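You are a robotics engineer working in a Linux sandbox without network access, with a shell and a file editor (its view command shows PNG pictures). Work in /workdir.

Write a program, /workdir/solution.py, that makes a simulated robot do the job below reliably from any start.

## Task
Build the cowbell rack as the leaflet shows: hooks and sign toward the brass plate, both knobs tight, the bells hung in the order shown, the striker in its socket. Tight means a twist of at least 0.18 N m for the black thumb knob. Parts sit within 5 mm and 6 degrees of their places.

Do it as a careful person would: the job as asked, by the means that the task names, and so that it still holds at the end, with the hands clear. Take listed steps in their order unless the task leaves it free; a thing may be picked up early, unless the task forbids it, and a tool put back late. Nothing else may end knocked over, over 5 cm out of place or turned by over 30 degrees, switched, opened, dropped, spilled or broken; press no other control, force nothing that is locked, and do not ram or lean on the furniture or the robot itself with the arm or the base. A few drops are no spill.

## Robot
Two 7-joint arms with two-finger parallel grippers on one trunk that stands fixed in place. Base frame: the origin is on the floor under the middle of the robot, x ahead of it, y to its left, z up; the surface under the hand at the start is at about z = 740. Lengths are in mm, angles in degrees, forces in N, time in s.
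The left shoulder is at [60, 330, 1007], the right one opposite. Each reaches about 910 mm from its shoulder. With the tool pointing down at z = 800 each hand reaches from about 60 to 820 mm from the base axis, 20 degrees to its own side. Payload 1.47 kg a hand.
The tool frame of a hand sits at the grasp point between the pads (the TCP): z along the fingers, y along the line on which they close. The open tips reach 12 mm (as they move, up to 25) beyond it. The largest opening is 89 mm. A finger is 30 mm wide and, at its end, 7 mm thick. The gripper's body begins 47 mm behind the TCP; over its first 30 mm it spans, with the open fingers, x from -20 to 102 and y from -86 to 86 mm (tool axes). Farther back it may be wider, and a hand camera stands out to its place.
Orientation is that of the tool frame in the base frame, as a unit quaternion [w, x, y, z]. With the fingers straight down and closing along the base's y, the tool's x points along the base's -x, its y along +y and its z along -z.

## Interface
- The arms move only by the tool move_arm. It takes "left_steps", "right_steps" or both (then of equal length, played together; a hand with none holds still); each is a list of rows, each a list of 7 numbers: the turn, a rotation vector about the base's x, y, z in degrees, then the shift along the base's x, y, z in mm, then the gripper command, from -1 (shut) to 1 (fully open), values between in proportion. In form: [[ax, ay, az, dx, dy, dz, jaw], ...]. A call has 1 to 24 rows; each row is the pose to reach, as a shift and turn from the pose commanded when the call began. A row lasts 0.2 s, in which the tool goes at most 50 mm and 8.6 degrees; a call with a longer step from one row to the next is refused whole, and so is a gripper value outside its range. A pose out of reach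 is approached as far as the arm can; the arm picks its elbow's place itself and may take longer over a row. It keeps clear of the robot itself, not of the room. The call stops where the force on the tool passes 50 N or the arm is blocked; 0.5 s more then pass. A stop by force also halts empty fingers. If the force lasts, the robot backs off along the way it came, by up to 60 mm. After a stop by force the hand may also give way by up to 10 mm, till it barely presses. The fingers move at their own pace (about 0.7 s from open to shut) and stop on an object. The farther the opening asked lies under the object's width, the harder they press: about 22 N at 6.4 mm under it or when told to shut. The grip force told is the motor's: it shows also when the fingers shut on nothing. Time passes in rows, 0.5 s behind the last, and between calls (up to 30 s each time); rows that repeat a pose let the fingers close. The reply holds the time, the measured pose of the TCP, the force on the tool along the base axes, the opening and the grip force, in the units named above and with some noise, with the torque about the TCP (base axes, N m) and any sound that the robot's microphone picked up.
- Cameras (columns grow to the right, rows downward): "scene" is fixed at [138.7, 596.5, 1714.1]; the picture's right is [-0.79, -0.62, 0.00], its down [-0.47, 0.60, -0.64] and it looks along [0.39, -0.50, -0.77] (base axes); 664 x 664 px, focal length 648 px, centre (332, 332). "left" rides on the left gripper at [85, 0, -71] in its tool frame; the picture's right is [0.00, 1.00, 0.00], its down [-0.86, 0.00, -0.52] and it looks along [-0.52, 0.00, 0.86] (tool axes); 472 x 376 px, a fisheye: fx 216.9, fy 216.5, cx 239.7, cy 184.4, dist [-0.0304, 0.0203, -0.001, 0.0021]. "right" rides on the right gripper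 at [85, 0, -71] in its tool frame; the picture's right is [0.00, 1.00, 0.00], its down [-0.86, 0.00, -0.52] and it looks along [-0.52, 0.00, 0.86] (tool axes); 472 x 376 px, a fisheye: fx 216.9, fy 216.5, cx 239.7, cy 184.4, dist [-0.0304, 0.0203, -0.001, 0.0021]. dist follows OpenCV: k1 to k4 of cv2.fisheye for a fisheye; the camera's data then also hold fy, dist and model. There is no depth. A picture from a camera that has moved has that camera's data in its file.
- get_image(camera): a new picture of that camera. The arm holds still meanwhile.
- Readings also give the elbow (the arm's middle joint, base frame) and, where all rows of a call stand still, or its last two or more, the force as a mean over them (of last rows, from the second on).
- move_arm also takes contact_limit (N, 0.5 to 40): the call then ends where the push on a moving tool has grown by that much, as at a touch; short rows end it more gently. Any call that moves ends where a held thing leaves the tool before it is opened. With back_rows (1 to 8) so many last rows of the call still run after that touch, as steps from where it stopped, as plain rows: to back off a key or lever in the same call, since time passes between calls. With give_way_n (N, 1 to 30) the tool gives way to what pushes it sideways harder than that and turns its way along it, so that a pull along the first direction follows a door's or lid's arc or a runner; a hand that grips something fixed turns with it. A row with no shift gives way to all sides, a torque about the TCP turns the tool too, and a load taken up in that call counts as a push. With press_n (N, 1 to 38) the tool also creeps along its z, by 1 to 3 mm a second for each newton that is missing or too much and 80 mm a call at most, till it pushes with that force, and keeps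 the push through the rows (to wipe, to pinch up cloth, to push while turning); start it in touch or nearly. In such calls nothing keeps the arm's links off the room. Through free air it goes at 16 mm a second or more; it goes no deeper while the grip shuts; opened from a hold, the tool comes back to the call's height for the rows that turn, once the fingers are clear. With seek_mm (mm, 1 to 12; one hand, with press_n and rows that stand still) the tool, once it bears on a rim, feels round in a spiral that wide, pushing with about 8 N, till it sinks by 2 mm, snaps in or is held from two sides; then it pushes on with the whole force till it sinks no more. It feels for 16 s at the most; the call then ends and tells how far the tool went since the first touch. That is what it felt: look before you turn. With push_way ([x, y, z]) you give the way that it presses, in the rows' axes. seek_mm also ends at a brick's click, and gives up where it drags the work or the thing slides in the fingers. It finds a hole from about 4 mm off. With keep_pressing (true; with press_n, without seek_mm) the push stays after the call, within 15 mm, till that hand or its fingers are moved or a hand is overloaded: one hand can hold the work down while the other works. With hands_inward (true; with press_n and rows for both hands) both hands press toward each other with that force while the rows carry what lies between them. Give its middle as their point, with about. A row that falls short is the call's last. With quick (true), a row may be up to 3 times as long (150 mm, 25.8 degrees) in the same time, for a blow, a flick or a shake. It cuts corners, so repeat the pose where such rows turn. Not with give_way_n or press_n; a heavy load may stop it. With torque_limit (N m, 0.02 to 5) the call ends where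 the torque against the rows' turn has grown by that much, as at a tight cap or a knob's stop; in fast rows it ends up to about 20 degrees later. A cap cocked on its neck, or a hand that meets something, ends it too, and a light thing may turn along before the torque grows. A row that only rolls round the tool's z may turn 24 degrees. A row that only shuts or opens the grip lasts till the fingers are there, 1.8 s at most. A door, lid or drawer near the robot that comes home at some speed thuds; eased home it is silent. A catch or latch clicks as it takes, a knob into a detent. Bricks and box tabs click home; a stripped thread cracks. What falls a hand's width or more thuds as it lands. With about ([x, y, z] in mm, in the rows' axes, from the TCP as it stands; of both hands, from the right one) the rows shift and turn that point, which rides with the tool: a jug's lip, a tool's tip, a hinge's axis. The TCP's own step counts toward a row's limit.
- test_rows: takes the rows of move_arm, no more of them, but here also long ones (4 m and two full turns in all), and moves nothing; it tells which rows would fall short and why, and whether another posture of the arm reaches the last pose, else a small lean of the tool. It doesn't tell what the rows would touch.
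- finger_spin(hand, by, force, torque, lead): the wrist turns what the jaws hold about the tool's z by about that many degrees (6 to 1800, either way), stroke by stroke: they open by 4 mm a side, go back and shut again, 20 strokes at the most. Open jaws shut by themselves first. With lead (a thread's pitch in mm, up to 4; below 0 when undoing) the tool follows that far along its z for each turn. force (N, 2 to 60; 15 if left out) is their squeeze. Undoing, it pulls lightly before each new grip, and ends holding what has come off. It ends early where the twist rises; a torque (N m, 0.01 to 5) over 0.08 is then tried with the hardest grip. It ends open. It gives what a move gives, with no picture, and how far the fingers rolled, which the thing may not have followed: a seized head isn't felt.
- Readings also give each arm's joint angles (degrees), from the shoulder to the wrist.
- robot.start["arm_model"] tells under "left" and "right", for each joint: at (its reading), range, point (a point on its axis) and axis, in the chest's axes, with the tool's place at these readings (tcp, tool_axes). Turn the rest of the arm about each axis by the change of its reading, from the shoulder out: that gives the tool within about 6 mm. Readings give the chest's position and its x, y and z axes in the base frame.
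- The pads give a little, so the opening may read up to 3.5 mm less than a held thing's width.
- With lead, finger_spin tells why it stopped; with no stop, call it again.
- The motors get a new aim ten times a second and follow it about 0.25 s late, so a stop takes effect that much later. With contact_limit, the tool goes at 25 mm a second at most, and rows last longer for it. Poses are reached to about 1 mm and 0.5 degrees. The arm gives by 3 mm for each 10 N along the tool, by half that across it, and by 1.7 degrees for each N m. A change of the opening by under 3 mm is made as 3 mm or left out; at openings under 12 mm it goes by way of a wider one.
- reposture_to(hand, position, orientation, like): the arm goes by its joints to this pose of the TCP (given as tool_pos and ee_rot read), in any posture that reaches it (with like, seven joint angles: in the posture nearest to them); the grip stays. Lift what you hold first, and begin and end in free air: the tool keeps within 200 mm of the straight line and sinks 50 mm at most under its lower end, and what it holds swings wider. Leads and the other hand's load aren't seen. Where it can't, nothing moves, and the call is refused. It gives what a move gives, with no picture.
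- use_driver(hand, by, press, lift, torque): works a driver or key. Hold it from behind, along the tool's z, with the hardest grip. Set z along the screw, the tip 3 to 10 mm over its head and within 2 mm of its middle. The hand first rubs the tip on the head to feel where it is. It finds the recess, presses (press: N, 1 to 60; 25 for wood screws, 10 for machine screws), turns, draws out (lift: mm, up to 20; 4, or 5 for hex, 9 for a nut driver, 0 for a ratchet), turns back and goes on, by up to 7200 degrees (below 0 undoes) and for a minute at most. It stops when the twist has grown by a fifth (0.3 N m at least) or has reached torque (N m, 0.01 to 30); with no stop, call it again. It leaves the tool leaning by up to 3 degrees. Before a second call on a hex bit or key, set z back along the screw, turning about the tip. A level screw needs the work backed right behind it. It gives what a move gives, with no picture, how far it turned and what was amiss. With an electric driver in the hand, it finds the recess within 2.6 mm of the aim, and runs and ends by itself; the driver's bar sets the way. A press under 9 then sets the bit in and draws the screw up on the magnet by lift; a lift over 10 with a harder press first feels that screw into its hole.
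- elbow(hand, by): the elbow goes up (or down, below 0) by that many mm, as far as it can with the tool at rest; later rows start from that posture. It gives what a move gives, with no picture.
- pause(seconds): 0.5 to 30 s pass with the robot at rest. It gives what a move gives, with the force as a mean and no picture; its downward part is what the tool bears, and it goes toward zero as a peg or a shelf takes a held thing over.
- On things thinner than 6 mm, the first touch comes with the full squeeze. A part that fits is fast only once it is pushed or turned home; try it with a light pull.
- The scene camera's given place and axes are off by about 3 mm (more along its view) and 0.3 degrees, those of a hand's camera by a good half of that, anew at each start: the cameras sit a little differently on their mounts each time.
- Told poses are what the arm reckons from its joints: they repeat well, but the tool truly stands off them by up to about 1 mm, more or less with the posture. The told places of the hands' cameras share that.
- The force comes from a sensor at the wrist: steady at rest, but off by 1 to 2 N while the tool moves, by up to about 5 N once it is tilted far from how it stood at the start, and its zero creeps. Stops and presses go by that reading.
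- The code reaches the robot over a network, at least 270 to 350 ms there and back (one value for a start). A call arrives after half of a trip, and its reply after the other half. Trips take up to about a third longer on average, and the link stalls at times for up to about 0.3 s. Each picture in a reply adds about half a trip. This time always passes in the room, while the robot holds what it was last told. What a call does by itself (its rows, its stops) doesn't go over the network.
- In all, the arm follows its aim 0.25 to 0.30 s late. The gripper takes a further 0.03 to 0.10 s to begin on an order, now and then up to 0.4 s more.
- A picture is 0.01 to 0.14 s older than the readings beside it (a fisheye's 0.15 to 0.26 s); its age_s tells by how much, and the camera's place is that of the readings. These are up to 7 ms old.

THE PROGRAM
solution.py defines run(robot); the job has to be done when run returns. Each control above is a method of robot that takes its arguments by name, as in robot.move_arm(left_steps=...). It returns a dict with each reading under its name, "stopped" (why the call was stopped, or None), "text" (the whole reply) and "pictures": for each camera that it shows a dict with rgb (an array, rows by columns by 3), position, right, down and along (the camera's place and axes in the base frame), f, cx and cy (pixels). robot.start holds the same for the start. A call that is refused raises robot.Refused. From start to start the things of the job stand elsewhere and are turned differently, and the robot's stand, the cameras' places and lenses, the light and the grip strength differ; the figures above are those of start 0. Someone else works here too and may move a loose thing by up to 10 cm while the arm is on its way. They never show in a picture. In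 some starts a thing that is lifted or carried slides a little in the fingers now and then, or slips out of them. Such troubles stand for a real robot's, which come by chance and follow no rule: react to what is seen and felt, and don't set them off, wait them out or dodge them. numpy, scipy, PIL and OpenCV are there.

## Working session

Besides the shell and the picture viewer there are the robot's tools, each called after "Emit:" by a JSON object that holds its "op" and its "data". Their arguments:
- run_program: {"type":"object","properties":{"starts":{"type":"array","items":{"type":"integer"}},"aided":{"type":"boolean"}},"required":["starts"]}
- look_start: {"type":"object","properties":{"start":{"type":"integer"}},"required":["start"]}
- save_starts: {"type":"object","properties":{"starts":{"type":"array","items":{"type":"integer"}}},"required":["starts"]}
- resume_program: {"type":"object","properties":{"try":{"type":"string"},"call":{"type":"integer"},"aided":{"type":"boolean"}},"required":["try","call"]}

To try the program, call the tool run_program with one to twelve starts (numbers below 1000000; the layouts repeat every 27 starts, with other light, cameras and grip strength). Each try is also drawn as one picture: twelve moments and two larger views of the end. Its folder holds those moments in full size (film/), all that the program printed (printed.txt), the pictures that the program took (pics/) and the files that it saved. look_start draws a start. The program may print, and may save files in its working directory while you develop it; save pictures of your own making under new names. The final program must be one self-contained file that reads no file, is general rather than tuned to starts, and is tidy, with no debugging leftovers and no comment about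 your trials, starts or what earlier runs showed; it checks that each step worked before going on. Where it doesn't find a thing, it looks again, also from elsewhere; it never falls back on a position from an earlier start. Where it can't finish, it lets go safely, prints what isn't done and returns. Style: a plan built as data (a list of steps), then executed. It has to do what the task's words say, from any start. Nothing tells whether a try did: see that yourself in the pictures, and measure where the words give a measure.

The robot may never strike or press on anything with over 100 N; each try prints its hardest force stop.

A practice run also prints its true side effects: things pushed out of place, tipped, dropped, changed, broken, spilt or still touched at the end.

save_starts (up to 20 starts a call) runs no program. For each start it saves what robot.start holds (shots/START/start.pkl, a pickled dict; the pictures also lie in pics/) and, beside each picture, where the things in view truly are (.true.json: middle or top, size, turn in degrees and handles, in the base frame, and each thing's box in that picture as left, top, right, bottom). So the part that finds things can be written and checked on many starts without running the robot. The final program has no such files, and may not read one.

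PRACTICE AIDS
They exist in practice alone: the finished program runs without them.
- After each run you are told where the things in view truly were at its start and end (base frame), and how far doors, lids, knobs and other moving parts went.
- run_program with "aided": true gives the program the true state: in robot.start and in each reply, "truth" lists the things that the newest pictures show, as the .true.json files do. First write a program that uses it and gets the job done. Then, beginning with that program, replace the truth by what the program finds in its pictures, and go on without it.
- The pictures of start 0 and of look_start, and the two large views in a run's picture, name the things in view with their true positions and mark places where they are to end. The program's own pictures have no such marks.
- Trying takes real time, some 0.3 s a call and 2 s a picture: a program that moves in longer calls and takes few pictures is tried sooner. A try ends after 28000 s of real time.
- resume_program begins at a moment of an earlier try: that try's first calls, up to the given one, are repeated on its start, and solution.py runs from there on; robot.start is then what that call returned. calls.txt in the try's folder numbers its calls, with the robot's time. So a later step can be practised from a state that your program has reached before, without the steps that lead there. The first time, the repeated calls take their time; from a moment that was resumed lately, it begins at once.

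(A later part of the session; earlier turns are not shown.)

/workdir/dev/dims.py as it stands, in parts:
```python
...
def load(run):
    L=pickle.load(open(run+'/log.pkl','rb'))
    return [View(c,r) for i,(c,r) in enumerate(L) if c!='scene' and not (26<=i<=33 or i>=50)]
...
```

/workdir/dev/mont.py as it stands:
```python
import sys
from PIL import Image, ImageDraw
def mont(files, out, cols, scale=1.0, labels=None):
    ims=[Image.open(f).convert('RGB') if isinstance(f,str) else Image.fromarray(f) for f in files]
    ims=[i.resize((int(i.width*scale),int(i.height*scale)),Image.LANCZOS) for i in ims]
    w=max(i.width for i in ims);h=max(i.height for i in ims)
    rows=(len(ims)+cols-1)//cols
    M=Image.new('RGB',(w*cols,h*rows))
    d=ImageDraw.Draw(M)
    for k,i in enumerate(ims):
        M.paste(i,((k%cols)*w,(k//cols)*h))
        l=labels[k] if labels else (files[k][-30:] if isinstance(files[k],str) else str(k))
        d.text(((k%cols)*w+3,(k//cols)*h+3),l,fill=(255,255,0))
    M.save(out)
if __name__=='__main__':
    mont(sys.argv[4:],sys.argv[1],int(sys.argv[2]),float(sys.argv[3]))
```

Emit:
{"op": "run_program", "data": {"starts": [0,1,2,3,4,5,6,7,8,9,10,11], "aided": true}}

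```text
start 0: the program ran to its end; ended at 52 s after 23 calls; force stops 0; side effects: none; picture: runs/014_start0/film.png
truly, at the start (base frame, mm): slate rack base middle [676.0, 18.0, 765.0], turned -76.0 degrees; oak post middle [595.0, 310.0, 840.0], turned -76.0 degrees; oak post middle [712.0, 339.0, 840.0], turned -76.0 degrees; hook beam middle [503.0, 40.0, 753.0], turned -89.0 degrees; supper sign middle [653.0, 428.0, 765.0], turned 24.0 degrees; red cowbell middle [648.0, -310.0, 782.0], turned 14.0 degrees; yellow cowbell middle [547.0, -309.0, 778.0], turned 171.0 degrees; green cowbell middle [455.0, -298.0, 776.0], turned -166.0 degrees; white cowbell middle [757.0, -388.0, 773.0], turned -171.0 degrees; bell striker middle [653.0, 325.0, 805.0], turned -76.0 degrees; black thumb knob middle [417.0, 69.0, 751.0], turned -105.0 degrees; black thumb knob middle [761.0, 484.0, 751.0], turned -4.0 degrees
truly, at the end (base frame, mm): slate rack base middle [676.0, 18.0, 765.0], turned -76.0 degrees; oak post middle [595.0, 310.0, 840.0], turned -76.0 degrees; oak post middle [712.0, 339.0, 840.0], turned -76.0 degrees; hook beam middle [503.0, 40.0, 753.0], turned -89.0 degrees; supper sign middle [653.0, 428.0, 765.0], turned 24.0 degrees; red cowbell middle [648.0, -310.0, 782.0], turned 14.0 degrees; yellow cowbell middle [547.0, -309.0, 778.0], turned 171.0 degrees; green cowbell middle [455.0, -298.0, 776.0], turned -166.0 degrees; white cowbell middle [757.0, -388.0, 773.0], turned -171.0 degrees; bell striker middle [653.0, 325.0, 805.0], turned -76.0 degrees; black thumb knob middle [417.0, 69.0, 751.0], turned -105.0 degrees; black thumb knob middle [761.0, 484.0, 751.0], turned -4.0 degrees
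home right t 3.2 [329.8, -449.9, 1070.6] F [0.4, -0.2, -0.2] M [0.02, 0.06, 0.0] w 88.9 0.0 J7 -23.2  
[-23.0, -35.9, -0.7, 131.8, -0.3, 84.2, -23.2]
home left t 7.4 [330.0, 449.9, 1069.8] F [-0.3, 0.0, 0.0] M [0.01, -0.05, 0.0] w 88.9 0.1 J7 -23.3  
[-22.4, -36.0, -1.1, 132.0, -0.6, 83.9, -23.3]
[490.2, -369.7, 994.8] [-44.4, -20.0, 45.7, 131.3, -11.6, 54.9, 76.1] [38.9, -256.9, 1294.9]
[669.7, -280.8, 995.3] [-40.7, 15.0, 49.5, 108.5, -22.4, 38.4, 20.5] [168.2, -371.0, 1280.9]
[620.0, -79.2, 994.9] [-38.1, 29.2, 68.3, 102.6, -17.0, 45.8, -28.0] [216.0, -389.9, 1253.0]
[460.3, -110.2, 994.5] [-58.6, 43.9, 96.3, 110.1, -19.2, 76.8, -85.1] [208.1, -473.0, 1222.2]
[489.8, 369.2, 995.1] [-45.5, -20.5, 46.5, 131.3, -10.6, 54.9, 75.7] [39.0, 254.0, 1294.0]
[670.6, 281.2, 995.0] [-38.9, 14.6, 47.3, 108.4, -20.9, 38.2, 19.3] [169.0, 367.8, 1281.9]
[620.0, 79.6, 994.8] [-38.6, 29.5, 68.8, 102.8, -17.2, 45.6, -27.9] [215.9, 391.8, 1252.9]
[459.2, 109.9, 995.6] [-59.1, 44.3, 96.9, 110.5, -19.5, 76.6, -85.0] [207.9, 475.0, 1220.9]

start 1: the program ran to its end; ended at 53 s after 23 calls; force stops 0; side effects: none; picture: runs/014_start1/film.png
truly, at the start (base frame, mm): slate rack base middle [818.0, 14.0, 765.0], turned -82.0 degrees; oak post middle [568.0, 323.0, 840.0], turned -75.0 degrees; oak post middle [684.0, 354.0, 840.0], turned -75.0 degrees; hook beam middle [582.0, 63.0, 753.0], turned 95.0 degrees; supper sign middle [661.0, 473.0, 765.0], turned 30.0 degrees; red cowbell middle [572.0, -300.0, 782.0], turned 0.0 degrees; yellow cowbell middle [592.0, -216.0, 778.0], turned -16.0 degrees; green cowbell middle [679.0, -391.0, 776.0], turned 89.0 degrees; white cowbell middle [628.0, -456.0, 773.0], turned -156.0 degrees; bell striker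 middle [626.0, 338.0, 805.0], turned -75.0 degrees; black thumb knob middle [678.0, 68.0, 751.0], turned -25.0 degrees; black thumb knob middle [497.0, 290.0, 751.0], turned 64.0 degrees; wooden parts holder middle [626.0, 338.0, 760.0], turned 15.0 degrees
truly, at the end (base frame, mm): slate rack base middle [818.0, 14.0, 765.0], turned -82.0 degrees; oak post middle [568.0, 323.0, 840.0], turned -75.0 degrees; oak post middle [684.0, 354.0, 840.0], turned -75.0 degrees; hook beam middle [582.0, 63.0, 753.0], turned 95.0 degrees; supper sign middle [661.0, 473.0, 765.0], turned 30.0 degrees; red cowbell middle [572.0, -300.0, 782.0], turned 0.0 degrees; yellow cowbell middle [592.0, -216.0, 778.0], turned -16.0 degrees; green cowbell middle [679.0, -391.0, 776.0], turned 89.0 degrees; white cowbell middle [628.0, -456.0, 773.0], turned -156.0 degrees; bell striker middle [626.0, 338.0, 805.0], turned -75.0 degrees; black thumb knob middle [678.0, 68.0, 751.0], turned -25.0 degrees; black thumb knob middle [497.0, 290.0, 751.0], turned 64.0 degrees
home right t 3.2 [330.3, -450.5, 1069.8] F [0.7, -0.1, -0.3] M [-0.01, 0.1, 0.0] w 89.0 0.1 J7 -23.5  
[-22.8, -35.7, -0.9, 131.7, -0.5, 84.1, -23.5]
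home left t 7.0 [330.7, 450.5, 1070.5] F [0.2, -0.1, -0.1] M [0.02, 0.03, 0.0] w 89.0 0.1 J7 -23.2  
[-22.5, -35.6, -1.0, 131.5, -0.7, 84.2, -23.2]
[490.1, -369.2, 994.7] [-45.8, -20.9, 46.8, 131.7, -10.2, 54.2, 75.4] [38.0, -252.1, 1294.0]
[669.8, -281.2, 994.6] [-39.4, 14.5, 47.9, 108.8, -21.2, 37.8, 19.5] [167.9, -368.0, 1282.0]
[619.6, -79.4, 995.5] [-39.0, 29.7, 69.3, 102.9, -18.0, 45.6, -27.3] [216.0, -393.2, 1251.9]
[460.5, -110.2, 995.2] [-59.0, 43.9, 96.5, 110.4, -19.1, 76.3, -85.4] [206.9, -474.1, 1222.0]
[489.8, 369.6, 994.6] [-46.2, -20.8, 47.2, 131.5, -10.4, 54.5, 75.6] [39.0, 252.1, 1294.0]
[670.4, 280.6, 995.0] [-39.6, 14.7, 48.2, 108.5, -21.5, 38.0, 19.8] [167.8, 368.9, 1282.0]
[619.9, 80.0, 995.2] [-39.0, 29.7, 69.3, 102.9, -18.2, 45.7, -27.3] [215.9, 393.1, 1252.0]
[460.6, 109.5, 995.2] [-58.6, 44.8, 96.7, 110.1, -19.9, 76.9, -84.6] [210.0, 475.1, 1219.0]

start 2: the program ran to its end; ended at 53 s after 23 calls; force stops 0; side effects: none; picture: runs/014_start2/film.png
truly, at the start (base frame, mm): slate rack base middle [658.0, -39.0, 765.0], turned -81.0 degrees; oak post middle [549.0, 220.0, 840.0], turned -72.0 degrees; oak post middle [663.0, 257.0, 840.0], turned -72.0 degrees; hook beam middle [481.0, -172.0, 753.0], turned 97.0 degrees; supper sign middle [689.0, 317.0, 765.0], turned 1.0 degrees; red cowbell middle [557.0, -441.0, 782.0], turned 85.0 degrees; yellow cowbell middle [611.0, -350.0, 778.0], turned 55.0 degrees; green cowbell middle [833.0, -283.0, 776.0], turned -162.0 degrees; white cowbell middle [488.0, -425.0, 773.0], turned -111.0 degrees; bell striker middle [606.0, 238.0, 805.0], turned -72.0 degrees; black thumb knob middle [444.0, 103.0, 751.0], turned -145.0 degrees; black thumb knob middle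 [525.0, 109.0, 751.0], turned 60.0 degrees
truly, at the end (base frame, mm): slate rack base middle [658.0, -39.0, 765.0], turned -81.0 degrees; oak post middle [549.0, 220.0, 840.0], turned -72.0 degrees; oak post middle [663.0, 257.0, 840.0], turned -72.0 degrees; hook beam middle [481.0, -172.0, 753.0], turned 97.0 degrees; supper sign middle [689.0, 317.0, 765.0], turned 1.0 degrees; red cowbell middle [557.0, -441.0, 782.0], turned 85.0 degrees; yellow cowbell middle [611.0, -350.0, 778.0], turned 55.0 degrees; green cowbell middle [833.0, -283.0, 776.0], turned -162.0 degrees; white cowbell middle [488.0, -425.0, 773.0], turned -111.0 degrees; bell striker middle [606.0, 238.0, 805.0], turned -72.0 degrees; black thumb knob middle [444.0, 103.0, 751.0], turned -145.0 degrees; black thumb knob middle [525.0, 109.0, 751.0], turned 60.0 degrees
home right t 3.5 [329.4, -449.8, 1070.0] F [0.1, -0.2, -0.1] M [0.03, -0.01, -0.01] w 88.7 0.0 J7 -23.3  
[-23.0, -36.1, -0.7, 131.9, -0.4, 84.1, -23.3]
home left t 7.9 [329.6, 449.9, 1069.7] F [0.2, 0.0, -0.1] M [0.01, 0.03, 0.02] w 88.7 0.1 J7 -23.4  
[-22.5, -36.2, -1.0, 132.0, -0.6, 83.9, -23.4]
[490.1, -370.0, 994.9] [-45.9, -20.7, 46.7, 131.5, -10.2, 54.5, 75.2] [39.1, -252.9, 1293.8]
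[670.0, -280.1, 994.6] [-39.6, 14.5, 48.2, 109.0, -22.2, 37.5, 20.4] [166.7, -367.8, 1282.1]
[620.4, -80.8, 995.1] [-38.9, 29.8, 69.2, 102.6, -18.0, 46.0, -27.4] [216.9, -392.8, 1252.1]
[460.3, -109.9, 995.4] [-58.3, 44.8, 96.6, 109.9, -20.1, 77.3, -84.7] [210.1, -474.0, 1219.0]
[490.2, 369.8, 995.6] [-45.3, -20.5, 46.2, 131.4, -10.6, 54.6, 75.5] [38.8, 255.1, 1293.9]
[669.4, 280.8, 994.2] [-40.9, 15.0, 49.7, 108.6, -22.5, 38.2, 20.6] [168.2, 371.1, 1281.1]
[620.4, 79.5, 995.5] [-38.6, 29.5, 68.9, 102.6, -17.7, 45.7, -27.3] [215.9, 392.0, 1253.0]
[460.5, 110.5, 995.0] [-58.4, 44.5, 96.4, 109.9, -19.7, 77.2, -84.9] [209.9, 473.9, 1220.0]

start 3: the program ran to its end; ended at 52 s after 23 calls; force stops 0; side effects: none; picture: runs/014_start3/film.png
truly, at the start (base frame, mm): slate rack base middle [671.0, -38.0, 765.0], turned 102.0 degrees; oak post middle [663.0, 237.0, 840.0], turned -96.0 degrees; oak post middle [782.0, 223.0, 840.0], turned -96.0 degrees; hook beam middle [474.0, -10.0, 753.0], turned -82.0 degrees; supper sign middle [540.0, 249.0, 765.0], turned -12.0 degrees; red cowbell middle [504.0, -405.0, 782.0], turned 44.0 degrees; yellow cowbell middle [664.0, -383.0, 778.0], turned -136.0 degrees; green cowbell middle [632.0, -528.0, 776.0], turned 100.0 degrees; white cowbell middle [540.0, -537.0, 773.0], turned -103.0 degrees; bell striker middle [722.0, 230.0, 805.0], turned -96.0 degrees; black thumb knob middle [480.0, 362.0, 751.0], turned -108.0 degrees; black thumb knob middle [414.0, 217.0, 751.0], turned -61.0 degrees; wooden parts holder middle [722.0, 230.0, 760.0], turned -6.0 degrees; bell rack leaflet middle [924.0, -141.0, 873.0], turned -85.0 degrees
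truly, at the end (base frame, mm): slate rack base middle [671.0, -38.0, 765.0], turned 102.0 degrees; oak post middle [663.0, 237.0, 840.0], turned -96.0 degrees; oak post middle [782.0, 223.0, 840.0], turned -96.0 degrees; hook beam middle [474.0, -10.0, 753.0], turned -82.0 degrees; supper sign middle [540.0, 249.0, 765.0], turned -12.0 degrees; red cowbell middle [504.0, -405.0, 782.0], turned 44.0 degrees; yellow cowbell middle [664.0, -383.0, 778.0], turned -136.0 degrees; green cowbell middle [632.0, -528.0, 776.0], turned 100.0 degrees; white cowbell middle [540.0, -537.0, 773.0], turned -103.0 degrees; bell striker middle [722.0, 230.0, 805.0], turned -96.0 degrees; black thumb knob middle [480.0, 362.0, 751.0], turned -108.0 degrees; black thumb knob middle [414.0, 217.0, 751.0], turned -61.0 degrees
home right t 3.2 [329.2, -450.3, 1070.3] F [0.3, 0.1, 0.0] M [-0.02, 0.04, -0.01] w 89.0 0.1 J7 -23.8  
[-23.1, -36.0, -0.8, 131.9, -0.3, 84.1, -23.8]
home left t 6.8 [329.7, 450.3, 1070.5] F [-0.1, -0.1, 0.2] M [0.03, -0.01, 0.0] w 89.0 0.1 J7 -23.0  
[-22.1, -35.8, -1.3, 131.6, -0.8, 84.3, -23.0]
[491.0, -369.9, 994.6] [-44.8, -19.9, 45.9, 131.2, -11.2, 54.7, 76.4] [40.0, -257.1, 1295.1]
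[669.7, -280.4, 994.8] [-40.9, 15.0, 49.7, 108.5, -22.6, 38.4, 20.5] [168.0, -371.0, 1280.9]
[619.9, -80.1, 995.3] [-38.9, 29.1, 68.9, 103.2, -17.0, 45.1, -28.0] [214.9, -391.9, 1254.1]
[460.0, -109.8, 994.9] [-58.2, 44.4, 96.2, 109.8, -19.4, 77.2, -85.0] [209.9, -473.0, 1220.0]
[490.1, 369.8, 995.1] [-45.1, -20.5, 46.2, 131.6, -11.0, 54.4, 76.1] [38.0, 254.8, 1294.1]
[669.6, 280.5, 994.6] [-41.3, 15.0, 50.2, 108.8, -23.3, 38.0, 21.1] [167.9, 370.9, 1280.9]
[620.3, 79.4, 994.7] [-38.5, 29.8, 69.0, 102.4, -18.2, 46.2, -27.3] [216.8, 393.1, 1252.0]
[460.2, 110.7, 995.5] [-58.7, 44.5, 96.7, 110.1, -19.9, 77.0, -84.8] [209.0, 475.0, 1220.0]

start 4: the program ran to its end; ended at 50 s after 23 calls; force stops 0; side effects: none; picture: runs/014_start4/film.png
truly, at the start (base frame, mm): slate rack base middle [729.0, -169.0, 765.0], turned -96.0 degrees; oak post middle [535.0, 271.0, 840.0], turned -99.0 degrees; oak post middle [653.0, 252.0, 840.0], turned -99.0 degrees; hook beam middle [488.0, -71.0, 753.0], turned -89.0 degrees; supper sign middle [667.0, 367.0, 765.0], turned -1.0 degrees; red cowbell middle [591.0, -265.0, 782.0], turned -135.0 degrees; yellow cowbell middle [447.0, -355.0, 778.0], turned 75.0 degrees; green cowbell middle [534.0, -348.0, 776.0], turned 158.0 degrees; white cowbell middle [675.0, -428.0, 773.0], turned -29.0 degrees; bell striker middle [594.0, 262.0, 805.0], turned -99.0 degrees; black thumb knob middle [623.0, 177.0, 751.0], turned 138.0 degrees; black thumb knob middle [561.0, 3.0, 751.0], turned -169.0 degrees; wooden parts holder middle [594.0, 262.0, 760.0], turned -9.0 degrees
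truly, at the end (base frame, mm): slate rack base middle [729.0, -169.0, 765.0], turned -96.0 degrees; oak post middle [535.0, 271.0, 840.0], turned -99.0 degrees; oak post middle [653.0, 252.0, 840.0], turned -99.0 degrees; hook beam middle [488.0, -71.0, 753.0], turned -89.0 degrees; supper sign middle [667.0, 367.0, 765.0], turned -1.0 degrees; red cowbell middle [591.0, -265.0, 782.0], turned -135.0 degrees; yellow cowbell middle [447.0, -355.0, 778.0], turned 75.0 degrees; green cowbell middle [534.0, -348.0, 776.0], turned 158.0 degrees; white cowbell middle [675.0, -428.0, 773.0], turned -29.0 degrees; bell striker middle [594.0, 262.0, 805.0], turned -99.0 degrees; black thumb knob middle [623.0, 177.0, 751.0], turned 138.0 degrees; black thumb knob middle [561.0, 3.0, 751.0], turned -169.0 degrees
home right t 3.1 [330.2, -449.5, 1069.8] F [-0.4, -0.2, 0.0] M [0.02, -0.05, 0.0] w 88.9 0.0 J7 -23.2  
[-22.9, -35.9, -0.6, 131.9, -0.5, 84.0, -23.2]
home left t 6.7 [329.4, 449.8, 1069.8] F [0.0, -0.2, -0.1] M [0.03, -0.01, 0.0] w 88.9 0.0 J7 -23.4  
[-22.7, -36.1, -1.0, 132.0, -0.4, 83.9, -23.4]
[489.9, -369.7, 995.5] [-45.8, -21.1, 46.7, 131.8, -10.1, 54.2, 75.5] [37.0, -251.9, 1293.0]
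[670.0, -281.3, 994.3] [-39.4, 14.4, 47.8, 109.0, -21.7, 37.5, 19.9] [167.0, -367.8, 1282.1]
[619.5, -79.6, 995.4] [-38.8, 29.6, 69.2, 102.7, -18.0, 45.9, -27.4] [216.0, -393.0, 1252.1]
[460.9, -110.2, 995.5] [-58.5, 44.7, 96.6, 109.9, -20.0, 77.0, -84.6] [210.0, -475.1, 1220.0]
[490.4, 370.2, 995.3] [-45.8, -20.1, 46.6, 130.9, -10.5, 55.2, 75.6] [41.2, 255.1, 1294.9]
[670.2, 280.3, 994.7] [-38.9, 14.6, 47.4, 108.5, -20.9, 38.0, 19.2] [168.0, 368.0, 1282.0]
[619.1, 80.1, 995.2] [-39.1, 29.2, 69.0, 103.2, -16.9, 45.3, -27.9] [215.1, 391.9, 1253.9]
[460.6, 110.1, 995.0] [-58.9, 43.2, 96.1, 110.3, -18.5, 76.4, -86.0] [205.8, 471.0, 1224.0]

start 5: the program ran to its end; ended at 51 s after 23 calls; force stops 0; side effects: none; picture: runs/014_start5/film.png
truly, at the start (base frame, mm): slate rack base middle [684.0, -34.0, 765.0], turned -106.0 degrees; oak post middle [457.0, 329.0, 840.0], turned -77.0 degrees; oak post middle [574.0, 356.0, 840.0], turned -77.0 degrees; hook beam middle [508.0, 10.0, 753.0], turned -90.0 degrees; supper sign middle [703.0, 393.0, 765.0], turned -39.0 degrees; red cowbell middle [439.0, -271.0, 782.0], turned 167.0 degrees; yellow cowbell middle [708.0, -360.0, 778.0], turned 23.0 degrees; green cowbell middle [570.0, -316.0, 776.0], turned -42.0 degrees; white cowbell middle [508.0, -431.0, 773.0], turned 149.0 degrees; bell striker middle [515.0, 343.0, 805.0], turned -77.0 degrees; black thumb knob middle [423.0, 112.0, 751.0], turned -63.0 degrees; black thumb knob middle [567.0, 236.0, 751.0], turned -156.0 degrees; wooden parts holder middle [515.0, 343.0, 760.0], turned 13.0 degrees
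truly, at the end (base frame, mm): slate rack base middle [684.0, -34.0, 765.0], turned -106.0 degrees; oak post middle [457.0, 329.0, 840.0], turned -77.0 degrees; oak post middle [574.0, 356.0, 840.0], turned -77.0 degrees; hook beam middle [508.0, 10.0, 753.0], turned -90.0 degrees; red cowbell middle [439.0, -271.0, 782.0], turned 167.0 degrees; yellow cowbell middle [708.0, -360.0, 778.0], turned 23.0 degrees; green cowbell middle [570.0, -316.0, 776.0], turned -42.0 degrees; white cowbell middle [508.0, -431.0, 773.0], turned 149.0 degrees; bell striker middle [515.0, 343.0, 805.0], turned -77.0 degrees; black thumb knob middle [423.0, 112.0, 751.0], turned -63.0 degrees; black thumb knob middle [567.0, 236.0, 751.0], turned -156.0 degrees; wooden parts holder middle [515.0, 343.0, 760.0], turned 13.0 degrees
home right t 3.4 [330.2, -450.4, 1069.5] F [0.0, 0.0, -0.2] M [0.0, 0.0, -0.01] w 88.8 0.1 J7 -23.3  
[-22.9, -36.0, -0.8, 132.0, -0.4, 83.8, -23.3]
home left t 7.0 [330.0, 450.2, 1070.2] F [0.0, 0.1, -0.3] M [0.0, -0.01, -0.01] w 88.8 0.1 J7 -23.2  
[-22.6, -35.8, -1.1, 131.7, -0.5, 84.2, -23.2]
[489.9, -369.0, 995.5] [-45.4, -20.7, 46.3, 131.4, -10.2, 54.6, 75.3] [37.9, -254.0, 1294.0]
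[670.1, -281.0, 994.6] [-38.9, 14.5, 47.4, 108.5, -21.6, 38.2, 19.9] [167.9, -367.9, 1282.0]
[619.4, -79.8, 995.1] [-39.2, 29.5, 69.4, 103.2, -17.7, 45.3, -27.8] [215.1, -392.7, 1253.0]
[460.2, -110.2, 995.7] [-58.6, 43.4, 96.2, 110.0, -18.8, 76.8, -85.3] [207.1, -471.0, 1224.1]
[490.2, 369.5, 994.9] [-45.7, -20.4, 46.7, 131.2, -10.7, 54.9, 75.8] [40.0, 254.0, 1294.1]
[669.2, 280.8, 995.3] [-39.2, 14.3, 47.7, 108.8, -21.4, 37.9, 19.5] [166.9, 367.2, 1281.9]
[620.2, 79.8, 994.3] [-38.5, 29.8, 68.9, 102.5, -17.9, 45.9, -27.1] [217.0, 393.1, 1252.1]
[460.1, 109.8, 995.3] [-58.4, 44.7, 96.6, 109.9, -19.8, 77.2, -84.8] [210.0, 474.8, 1220.2]

start 6: the program ran to its end; ended at 51 s after 23 calls; force stops 0; side effects: none; picture: runs/014_start6/film.png
truly, at the start (base frame, mm): slate rack base middle [587.0, 128.0, 765.0], turned -88.0 degrees; oak post middle [489.0, 383.0, 840.0], turned -86.0 degrees; oak post middle [609.0, 392.0, 840.0], turned -86.0 degrees; hook beam middle [398.0, 55.0, 753.0], turned -87.0 degrees; supper sign middle [585.0, 496.0, 765.0], turned -40.0 degrees; red cowbell middle [533.0, -205.0, 782.0], turned -32.0 degrees; yellow cowbell middle [392.0, -189.0, 778.0], turned -137.0 degrees; green cowbell middle [434.0, -343.0, 776.0], turned -50.0 degrees; white cowbell middle [681.0, -175.0, 773.0], turned 97.0 degrees; bell striker middle [549.0, 388.0, 805.0], turned -86.0 degrees; black thumb knob middle [708.0, 124.0, 751.0], turned 129.0 degrees; black thumb knob middle [413.0, 419.0, 751.0], turned 22.0 degrees; wooden parts holder middle [549.0, 388.0, 760.0], turned 4.0 degrees; bell rack leaflet middle [862.0, 10.0, 873.0], turned -86.0 degrees
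truly, at the end (base frame, mm): slate rack base middle [587.0, 128.0, 765.0], turned -88.0 degrees; oak post middle [489.0, 383.0, 840.0], turned -86.0 degrees; oak post middle [609.0, 392.0, 840.0], turned -86.0 degrees; hook beam middle [398.0, 55.0, 753.0], turned -87.0 degrees; supper sign middle [585.0, 496.0, 765.0], turned -40.0 degrees; red cowbell middle [533.0, -205.0, 782.0], turned -32.0 degrees; yellow cowbell middle [392.0, -189.0, 778.0], turned -137.0 degrees; green cowbell middle [434.0, -343.0, 776.0], turned -50.0 degrees; white cowbell middle [681.0, -175.0, 773.0], turned 97.0 degrees; bell striker middle [549.0, 388.0, 805.0], turned -86.0 degrees; black thumb knob middle [708.0, 124.0, 751.0], turned 129.0 degrees; black thumb knob middle [413.0, 419.0, 751.0], turned 22.0 degrees; wooden parts holder middle [549.0, 388.0, 760.0], turned 4.0 degrees
home right t 3.3 [329.5, -450.4, 1070.3] F [-0.1, -0.5, 0.1] M [0.09, -0.01, 0.0] w 88.8 0.1 J7 -23.3  
[-22.7, -36.0, -1.0, 131.9, -0.5, 84.0, -23.3]
home left t 7.9 [330.1, 449.3, 1070.3] F [0.3, 0.2, -0.2] M [-0.03, 0.04, 0.0] w 88.8 0.0 J7 -23.7  
[-23.4, -36.0, -0.2, 131.9, -0.3, 84.0, -23.7]
[490.2, -369.5, 995.0] [-45.7, -20.2, 46.7, 131.1, -10.6, 55.1, 75.7] [40.0, -255.0, 1294.1]
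[670.0, -280.3, 994.7] [-39.3, 14.2, 47.5, 109.2, -20.6, 37.1, 19.0] [167.0, -366.9, 1282.0]
[620.0, -80.2, 994.8] [-38.3, 29.5, 68.6, 102.5, -18.1, 46.2, -27.0] [216.9, -391.0, 1252.9]
[459.9, -110.3, 995.4] [-59.0, 43.8, 96.4, 110.3, -18.8, 76.5, -85.6] [206.9, -473.0, 1223.0]
[490.5, 369.7, 994.9] [-44.9, -20.5, 45.9, 131.7, -10.9, 54.3, 75.8] [38.1, 254.9, 1293.9]
[669.2, 280.7, 994.8] [-40.7, 15.1, 49.6, 108.2, -22.4, 38.9, 20.2] [169.1, 371.2, 1281.1]
[620.1, 80.1, 994.8] [-38.7, 29.3, 68.8, 103.0, -17.0, 45.4, -28.0] [216.1, 391.9, 1252.9]
[460.5, 110.2, 995.3] [-58.6, 44.1, 96.4, 110.0, -19.4, 76.9, -85.1] [208.0, 473.0, 1222.3]

start 7: the program ran to its end; ended at 52 s after 23 calls; force stops 0; side effects: none; picture: runs/014_start7/film.png
truly, at the start (base frame, mm): slate rack base middle [649.0, -126.0, 765.0], turned -89.0 degrees; oak post middle [605.0, 218.0, 840.0], turned -105.0 degrees; oak post middle [721.0, 188.0, 840.0], turned -105.0 degrees; hook beam middle [493.0, -15.0, 753.0], turned -97.0 degrees; supper sign middle [637.0, 401.0, 765.0], turned 19.0 degrees; red cowbell middle [613.0, -383.0, 782.0], turned -65.0 degrees; yellow cowbell middle [578.0, -492.0, 778.0], turned -144.0 degrees; green cowbell middle [537.0, -269.0, 776.0], turned 120.0 degrees; white cowbell middle [828.0, -165.0, 773.0], turned 176.0 degrees; bell striker middle [663.0, 203.0, 805.0], turned -105.0 degrees; black thumb knob middle [653.0, 333.0, 751.0], turned -105.0 degrees; black thumb knob middle [511.0, 219.0, 751.0], turned -64.0 degrees; wooden parts holder middle [663.0, 203.0, 760.0], turned -15.0 degrees; bell rack leaflet middle [914.0, 84.0, 873.0], turned -93.0 degrees
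truly, at the end (base frame, mm): slate rack base middle [649.0, -126.0, 765.0], turned -89.0 degrees; oak post middle [605.0, 218.0, 840.0], turned -105.0 degrees; oak post middle [721.0, 188.0, 840.0], turned -105.0 degrees; hook beam middle [493.0, -15.0, 753.0], turned -97.0 degrees; supper sign middle [637.0, 401.0, 765.0], turned 19.0 degrees; red cowbell middle [613.0, -383.0, 782.0], turned -65.0 degrees; yellow cowbell middle [578.0, -492.0, 778.0], turned -144.0 degrees; green cowbell middle [537.0, -269.0, 776.0], turned 120.0 degrees; white cowbell middle [828.0, -165.0, 773.0], turned 176.0 degrees; bell striker middle [663.0, 203.0, 805.0], turned -105.0 degrees; black thumb knob middle [653.0, 333.0, 751.0], turned -105.0 degrees; black thumb knob middle [511.0, 219.0, 751.0], turned -64.0 degrees
home right t 4.6 [330.7, -450.0, 1070.2] F [0.2, 0.1, 0.0] M [-0.01, 0.04, -0.01] w 88.8 0.0 J7 -23.2  
[-22.4, -36.0, -1.0, 131.9, -0.7, 83.9, -23.2]
home left t 8.2 [329.7, 450.2, 1069.9] F [-0.1, -0.6, -0.1] M [0.08, -0.02, 0.01] w 88.8 0.0 J7 -23.5  
[-23.4, -36.0, -0.5, 131.9, -0.2, 84.0, -23.5]
[490.5, -369.8, 995.3] [-45.3, -20.5, 46.2, 131.4, -10.3, 54.5, 75.4] [38.9, -255.0, 1294.0]
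[669.9, -280.6, 994.9] [-38.6, 14.4, 47.1, 108.5, -21.2, 38.2, 19.3] [167.8, -367.0, 1282.0]
[620.4, -80.0, 994.7] [-38.5, 29.4, 68.7, 102.7, -17.3, 45.7, -27.5] [216.0, -392.1, 1253.1]
[459.9, -109.9, 995.2] [-58.6, 43.6, 96.0, 109.9, -18.5, 76.9, -85.9] [208.0, -472.0, 1223.0]
[489.7, 369.6, 995.4] [-44.6, -20.1, 45.6, 131.2, -11.0, 55.0, 75.6] [39.0, 256.9, 1295.1]
[670.9, 281.0, 994.4] [-40.9, 15.3, 49.7, 108.4, -22.4, 38.3, 20.1] [169.1, 372.1, 1280.9]
[619.7, 79.2, 995.1] [-38.7, 29.2, 68.8, 103.0, -17.1, 45.3, -27.9] [214.9, 392.1, 1253.0]
[459.8, 110.8, 995.1] [-59.2, 44.1, 96.8, 110.6, -19.3, 76.5, -84.9] [206.9, 475.1, 1221.9]

start 8: the program ran to its end; ended at 52 s after 23 calls; force stops 0; side effects: none; picture: runs/014_start8/film.png
truly, at the start (base frame, mm): slate rack base middle [707.0, -161.0, 765.0], turned -83.0 degrees; oak post middle [397.0, 192.0, 840.0], turned -58.0 degrees; oak post middle [499.0, 256.0, 840.0], turned -58.0 degrees; hook beam middle [432.0, -121.0, 753.0], turned -90.0 degrees; supper sign middle [614.0, 366.0, 765.0], turned -15.0 degrees; red cowbell middle [716.0, -477.0, 782.0], turned 113.0 degrees; yellow cowbell middle [538.0, -495.0, 778.0], turned -85.0 degrees; green cowbell middle [450.0, -407.0, 776.0], turned -97.0 degrees; white cowbell middle [359.0, -252.0, 773.0], turned -74.0 degrees; bell striker middle [448.0, 224.0, 805.0], turned -58.0 degrees; black thumb knob middle [361.0, -164.0, 751.0], turned 140.0 degrees; black thumb knob middle [509.0, -16.0, 751.0], turned 94.0 degrees; wooden parts holder middle [448.0, 224.0, 760.0], turned 32.0 degrees
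truly, at the end (base frame, mm): slate rack base middle [707.0, -161.0, 765.0], turned -83.0 degrees; oak post middle [397.0, 192.0, 840.0], turned -58.0 degrees; oak post middle [499.0, 256.0, 840.0], turned -58.0 degrees; hook beam middle [432.0, -121.0, 753.0], turned -90.0 degrees; supper sign middle [614.0, 366.0, 765.0], turned -15.0 degrees; red cowbell middle [716.0, -477.0, 782.0], turned 113.0 degrees; yellow cowbell middle [538.0, -495.0, 778.0], turned -85.0 degrees; green cowbell middle [450.0, -407.0, 776.0], turned -97.0 degrees; white cowbell middle [359.0, -252.0, 773.0], turned -74.0 degrees; bell striker middle [448.0, 224.0, 805.0], turned -58.0 degrees; black thumb knob middle [361.0, -164.0, 751.0], turned 140.0 degrees; black thumb knob middle [509.0, -16.0, 751.0], turned 94.0 degrees; wooden parts holder middle [448.0, 224.0, 760.0], turned 32.0 degrees
home right t 3.6 [329.6, -450.3, 1070.7] F [-0.1, -0.2, 0.2] M [0.02, 0.0, 0.0] w 88.7 0.0 J7 -23.5  
[-23.1, -36.0, -0.7, 131.8, -0.4, 84.0, -23.5]
home left t 7.0 [329.5, 450.4, 1070.4] F [0.2, 0.0, 0.0] M [-0.02, 0.03, -0.01] w 88.7 0.1 J7 -23.6  
[-22.9, -35.9, -0.8, 131.8, -0.5, 84.1, -23.6]
[490.3, -369.5, 994.6] [-44.2, -19.9, 45.3, 131.3, -11.1, 54.7, 76.0] [39.1, -258.0, 1295.2]
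[669.8, -280.4, 994.6] [-40.8, 14.8, 49.5, 108.9, -22.4, 37.8, 20.4] [168.1, -370.1, 1282.0]
[620.3, -80.2, 995.0] [-38.5, 29.6, 68.7, 102.5, -17.5, 46.0, -27.7] [217.0, -391.9, 1252.0]
[460.0, -109.9, 995.4] [-59.0, 44.6, 96.7, 110.4, -19.4, 76.5, -85.1] [208.0, -475.9, 1220.0]
[489.9, 369.7, 994.7] [-45.5, -20.7, 46.4, 131.6, -10.3, 54.3, 75.7] [38.0, 253.9, 1294.1]
[669.9, 280.4, 995.0] [-39.0, 14.6, 47.7, 108.4, -21.8, 38.4, 19.8] [169.1, 368.0, 1281.9]
[620.2, 79.9, 994.6] [-38.8, 29.6, 69.0, 102.8, -17.6, 45.6, -27.5] [215.9, 393.0, 1251.9]
[460.3, 110.3, 995.3] [-58.3, 44.9, 96.5, 109.8, -19.9, 77.3, -84.9] [210.9, 474.8, 1219.1]

start 9: the program ran to its end; ended at 50 s after 23 calls; force stops 0; side effects: none; picture: runs/014_start9/film.png
truly, at the start (base frame, mm): slate rack base middle [717.0, 77.0, 765.0], turned -70.0 degrees; oak post middle [509.0, 376.0, 840.0], turned -101.0 degrees; oak post middle [627.0, 354.0, 840.0], turned -101.0 degrees; hook beam middle [515.0, 57.0, 753.0], turned -93.0 degrees; supper sign middle [591.0, 521.0, 765.0], turned -41.0 degrees; red cowbell middle [575.0, -258.0, 782.0], turned 41.0 degrees; yellow cowbell middle [675.0, -350.0, 778.0], turned -8.0 degrees; green cowbell middle [785.0, -290.0, 776.0], turned -29.0 degrees; white cowbell middle [626.0, -188.0, 773.0], turned -176.0 degrees; bell striker middle [568.0, 365.0, 805.0], turned -101.0 degrees; black thumb knob middle [428.0, 157.0, 751.0], turned 123.0 degrees; black thumb knob middle [438.0, 324.0, 751.0], turned -39.0 degrees; wooden parts holder middle [568.0, 365.0, 760.0], turned -11.0 degrees
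truly, at the end (base frame, mm): slate rack base middle [717.0, 77.0, 765.0], turned -70.0 degrees; oak post middle [509.0, 376.0, 840.0], turned -101.0 degrees; oak post middle [627.0, 354.0, 840.0], turned -101.0 degrees; hook beam middle [515.0, 57.0, 753.0], turned -93.0 degrees; supper sign middle [591.0, 521.0, 765.0], turned -41.0 degrees; red cowbell middle [575.0, -258.0, 782.0], turned 41.0 degrees; yellow cowbell middle [675.0, -350.0, 778.0], turned -8.0 degrees; green cowbell middle [785.0, -290.0, 776.0], turned -29.0 degrees; white cowbell middle [626.0, -188.0, 773.0], turned -176.0 degrees; bell striker middle [568.0, 365.0, 805.0], turned -101.0 degrees; black thumb knob middle [428.0, 157.0, 751.0], turned 123.0 degrees; wooden parts holder middle [568.0, 365.0, 760.0], turned -11.0 degrees
home right t 3.2 [329.4, -450.2, 1070.5] F [-0.2, -0.3, 0.3] M [0.04, -0.04, 0.0] w 88.9 0.2 J7 -23.2  
[-22.7, -35.9, -0.9, 131.8, -0.5, 84.1, -23.2]
home left t 6.9 [329.9, 449.8, 1070.0] F [0.0, -0.2, -0.2] M [0.02, 0.0, 0.0] w 88.9 0.0 J7 -23.3  
[-22.8, -36.0, -0.8, 131.9, -0.6, 83.9, -23.3]
[490.0, -369.9, 995.1] [-45.8, -20.7, 46.6, 131.5, -10.1, 54.5, 75.0] [39.1, -253.0, 1294.0]
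[670.1, -280.4, 994.4] [-39.3, 14.5, 47.8, 108.8, -21.9, 37.6, 20.3] [168.2, -368.1, 1282.2]
[619.5, -79.5, 995.7] [-39.0, 29.9, 69.5, 102.7, -18.2, 46.0, -27.2] [216.9, -394.2, 1252.0]
[460.4, -110.0, 994.8] [-58.6, 44.8, 96.7, 110.2, -20.1, 76.9, -84.4] [210.0, -475.1, 1219.1]
[489.8, 370.3, 995.8] [-45.7, -20.8, 46.4, 131.5, -10.0, 54.6, 75.2] [38.0, 253.0, 1294.0]
[670.0, 280.2, 994.1] [-39.2, 14.4, 47.7, 108.9, -21.6, 37.5, 19.8] [168.1, 368.0, 1282.1]
[620.0, 79.9, 995.2] [-39.0, 29.7, 69.2, 102.9, -17.8, 45.5, -27.7] [216.1, 392.9, 1252.1]
[460.0, 109.8, 995.0] [-58.5, 44.5, 96.6, 110.1, -19.8, 77.0, -84.8] [210.1, 474.0, 1220.0]

start 10: the program ran to its end; ended at 49 s after 23 calls; force stops 0; side effects: none; picture: runs/014_start10/film.png
truly, at the start (base frame, mm): slate rack base middle [774.0, -77.0, 765.0], turned -92.0 degrees; oak post middle [445.0, 253.0, 840.0], turned -120.0 degrees; oak post middle [548.0, 192.0, 840.0], turned -120.0 degrees; hook beam middle [457.0, -74.0, 753.0], turned -95.0 degrees; supper sign middle [730.0, 292.0, 765.0], turned -4.0 degrees; red cowbell middle [432.0, -505.0, 782.0], turned 85.0 degrees; yellow cowbell middle [598.0, -362.0, 778.0], turned -39.0 degrees; green cowbell middle [752.0, -402.0, 776.0], turned -180.0 degrees; white cowbell middle [446.0, -310.0, 773.0], turned -48.0 degrees; bell striker middle [496.0, 223.0, 805.0], turned -120.0 degrees; black thumb knob middle [585.0, 102.0, 751.0], turned 67.0 degrees; black thumb knob middle [671.0, 104.0, 751.0], turned 91.0 degrees; wooden parts holder middle [496.0, 223.0, 760.0], turned -30.0 degrees
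truly, at the end (base frame, mm): slate rack base middle [774.0, -77.0, 765.0], turned -92.0 degrees; oak post middle [445.0, 253.0, 840.0], turned -120.0 degrees; oak post middle [548.0, 192.0, 840.0], turned -120.0 degrees; hook beam middle [457.0, -74.0, 753.0], turned -95.0 degrees; supper sign middle [730.0, 292.0, 765.0], turned -4.0 degrees; red cowbell middle [432.0, -505.0, 782.0], turned 85.0 degrees; yellow cowbell middle [598.0, -362.0, 778.0], turned -39.0 degrees; green cowbell middle [752.0, -402.0, 776.0], turned -180.0 degrees; white cowbell middle [446.0, -310.0, 773.0], turned -48.0 degrees; bell striker middle [496.0, 223.0, 805.0], turned -120.0 degrees; black thumb knob middle [585.0, 102.0, 751.0], turned 67.0 degrees; black thumb knob middle [671.0, 104.0, 751.0], turned 91.0 degrees; wooden parts holder middle [496.0, 223.0, 760.0], turned -30.0 degrees
home right t 3.2 [329.9, -449.7, 1069.9] F [0.0, -0.3, 0.3] M [0.04, 0.0, 0.0] w 88.8 0.1 J7 -23.2  
[-23.0, -36.0, -0.6, 131.9, -0.4, 84.0, -23.2]
home left t 6.6 [330.4, 450.0, 1069.7] F [0.2, 0.1, 0.1] M [-0.01, 0.03, 0.0] w 88.8 0.0 J7 -23.1  
[-22.0, -35.7, -1.4, 131.7, -0.7, 84.2, -23.1]
[490.1, -369.7, 995.2] [-44.2, -20.2, 45.3, 131.5, -11.2, 54.5, 76.0] [38.0, -257.0, 1295.0]
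[670.0, -280.9, 994.7] [-40.8, 14.9, 49.5, 108.6, -22.4, 38.2, 20.3] [167.9, -371.0, 1281.0]
[619.6, -79.8, 995.1] [-38.7, 29.3, 68.9, 102.9, -17.8, 45.6, -27.2] [216.0, -392.1, 1253.0]
[460.6, -110.3, 995.4] [-58.7, 43.6, 96.1, 110.0, -18.8, 76.7, -85.7] [208.1, -472.0, 1222.9]
[489.5, 369.9, 995.4] [-44.9, -20.3, 45.9, 131.4, -11.0, 54.8, 76.1] [38.9, 255.9, 1293.9]
[670.0, 280.4, 995.0] [-41.1, 15.1, 50.0, 108.5, -22.6, 38.3, 20.6] [168.0, 370.9, 1281.0]
[620.6, 79.7, 994.9] [-38.7, 29.5, 69.0, 102.9, -18.1, 45.4, -27.2] [216.0, 392.0, 1252.7]
[459.8, 110.3, 995.2] [-58.4, 44.9, 96.6, 109.9, -19.9, 77.3, -85.0] [211.1, 475.0, 1218.9]

start 11: the program ran to its end; ended at 50 s after 23 calls; force stops 0; side effects: none; picture: runs/014_start11/film.png
truly, at the start (base frame, mm): slate rack base middle [678.0, -92.0, 765.0], turned 74.0 degrees; oak post middle [559.0, 180.0, 840.0], turned -82.0 degrees; oak post middle [678.0, 197.0, 840.0], turned -82.0 degrees; hook beam middle [486.0, -150.0, 753.0], turned -89.0 degrees; supper sign middle [536.0, 297.0, 765.0], turned 6.0 degrees; red cowbell middle [459.0, -470.0, 782.0], turned -159.0 degrees; yellow cowbell middle [589.0, -372.0, 778.0], turned 126.0 degrees; green cowbell middle [688.0, -358.0, 776.0], turned 109.0 degrees; white cowbell middle [680.0, -569.0, 773.0], turned -74.0 degrees; bell striker middle [618.0, 188.0, 805.0], turned -82.0 degrees; black thumb knob middle [445.0, 121.0, 751.0], turned 5.0 degrees; black thumb knob middle [400.0, -41.0, 751.0], turned 38.0 degrees; wooden parts holder middle [618.0, 188.0, 760.0], turned 8.0 degrees
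truly, at the end (base frame, mm): slate rack base middle [678.0, -92.0, 765.0], turned 74.0 degrees; oak post middle [559.0, 180.0, 840.0], turned -82.0 degrees; oak post middle [678.0, 197.0, 840.0], turned -82.0 degrees; hook beam middle [486.0, -150.0, 753.0], turned -89.0 degrees; supper sign middle [536.0, 297.0, 765.0], turned 6.0 degrees; red cowbell middle [459.0, -470.0, 782.0], turned -159.0 degrees; yellow cowbell middle [589.0, -372.0, 778.0], turned 126.0 degrees; green cowbell middle [688.0, -358.0, 776.0], turned 109.0 degrees; white cowbell middle [680.0, -569.0, 773.0], turned -74.0 degrees; bell striker middle [618.0, 188.0, 805.0], turned -82.0 degrees; black thumb knob middle [445.0, 121.0, 751.0], turned 5.0 degrees; black thumb knob middle [400.0, -41.0, 751.0], turned 38.0 degrees
home right t 3.2 [329.8, -450.2, 1069.7] F [-0.3, 0.0, 0.0] M [0.0, -0.04, 0.0] w 88.7 0.1 J7 -23.8  
[-22.9, -36.0, -0.9, 131.9, -0.3, 84.0, -23.8]
home left t 6.5 [330.2, 450.1, 1070.0] F [-0.4, -0.1, -0.3] M [0.01, -0.06, 0.0] w 88.7 0.0 J7 -23.6  
[-22.9, -36.1, -0.7, 132.0, -0.4, 83.8, -23.6]
[490.3, -369.7, 995.3] [-44.4, -19.9, 45.7, 131.1, -11.6, 55.2, 76.9] [40.0, -258.1, 1295.0]
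[670.1, -280.8, 994.6] [-41.1, 15.0, 49.9, 108.7, -22.6, 38.0, 20.4] [167.8, -371.0, 1281.0]
[619.0, -79.2, 995.2] [-38.1, 29.5, 68.5, 102.2, -17.4, 46.6, -27.8] [216.9, -390.9, 1252.8]
[460.8, -110.3, 995.2] [-58.7, 44.3, 96.3, 110.1, -19.1, 76.7, -85.3] [209.0, -473.9, 1220.9]
[489.9, 369.5, 995.6] [-45.5, -20.7, 46.4, 131.4, -10.3, 54.6, 75.6] [37.9, 254.1, 1293.9]
[670.4, 280.4, 994.3] [-38.9, 14.5, 47.5, 108.7, -22.0, 37.8, 20.3] [168.0, 368.0, 1282.1]
[619.6, 79.8, 994.9] [-38.7, 29.7, 69.1, 102.7, -18.0, 46.0, -27.4] [217.0, 392.0, 1252.1]
[460.0, 110.7, 995.2] [-58.6, 44.5, 96.6, 110.1, -19.8, 77.1, -84.7] [209.0, 474.1, 1220.1]
```

```bash
ls /workdir/runs
```

```text
003_start0
004_start8
005_start1
006_start1
007_start10
008_start10
009_start14
010_start14
011_start14
012_start14
013_start14
014_start0
014_start1
014_start10
014_start11
014_start2
014_start3
014_start4
014_start5
014_start6
014_start7
014_start8
014_start9
```

```bash
cd /workdir
python dev/mont.py v/g.png 4 1 runs/014_start3/pics/*_right.png runs/014_start3/pics/*_left.png; python - <<'E'
import sys,pickle; sys.path.insert(0,'/workdir/dev')
from mont import mont
ims=[]
for s in(3,8):
    L=pickle.load(open(f'/workdir/runs/014_start{s}/log.pkl','rb'))
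    ims+=[r['pictures'][c]['rgb'][:320] for c,r in L[:8]]
mont(ims,'/workdir/v/g.png',4,1)
print([t for t in L[5][1]['truth'] if 'leaf' in t['name']])
E
```

```text
[]
```

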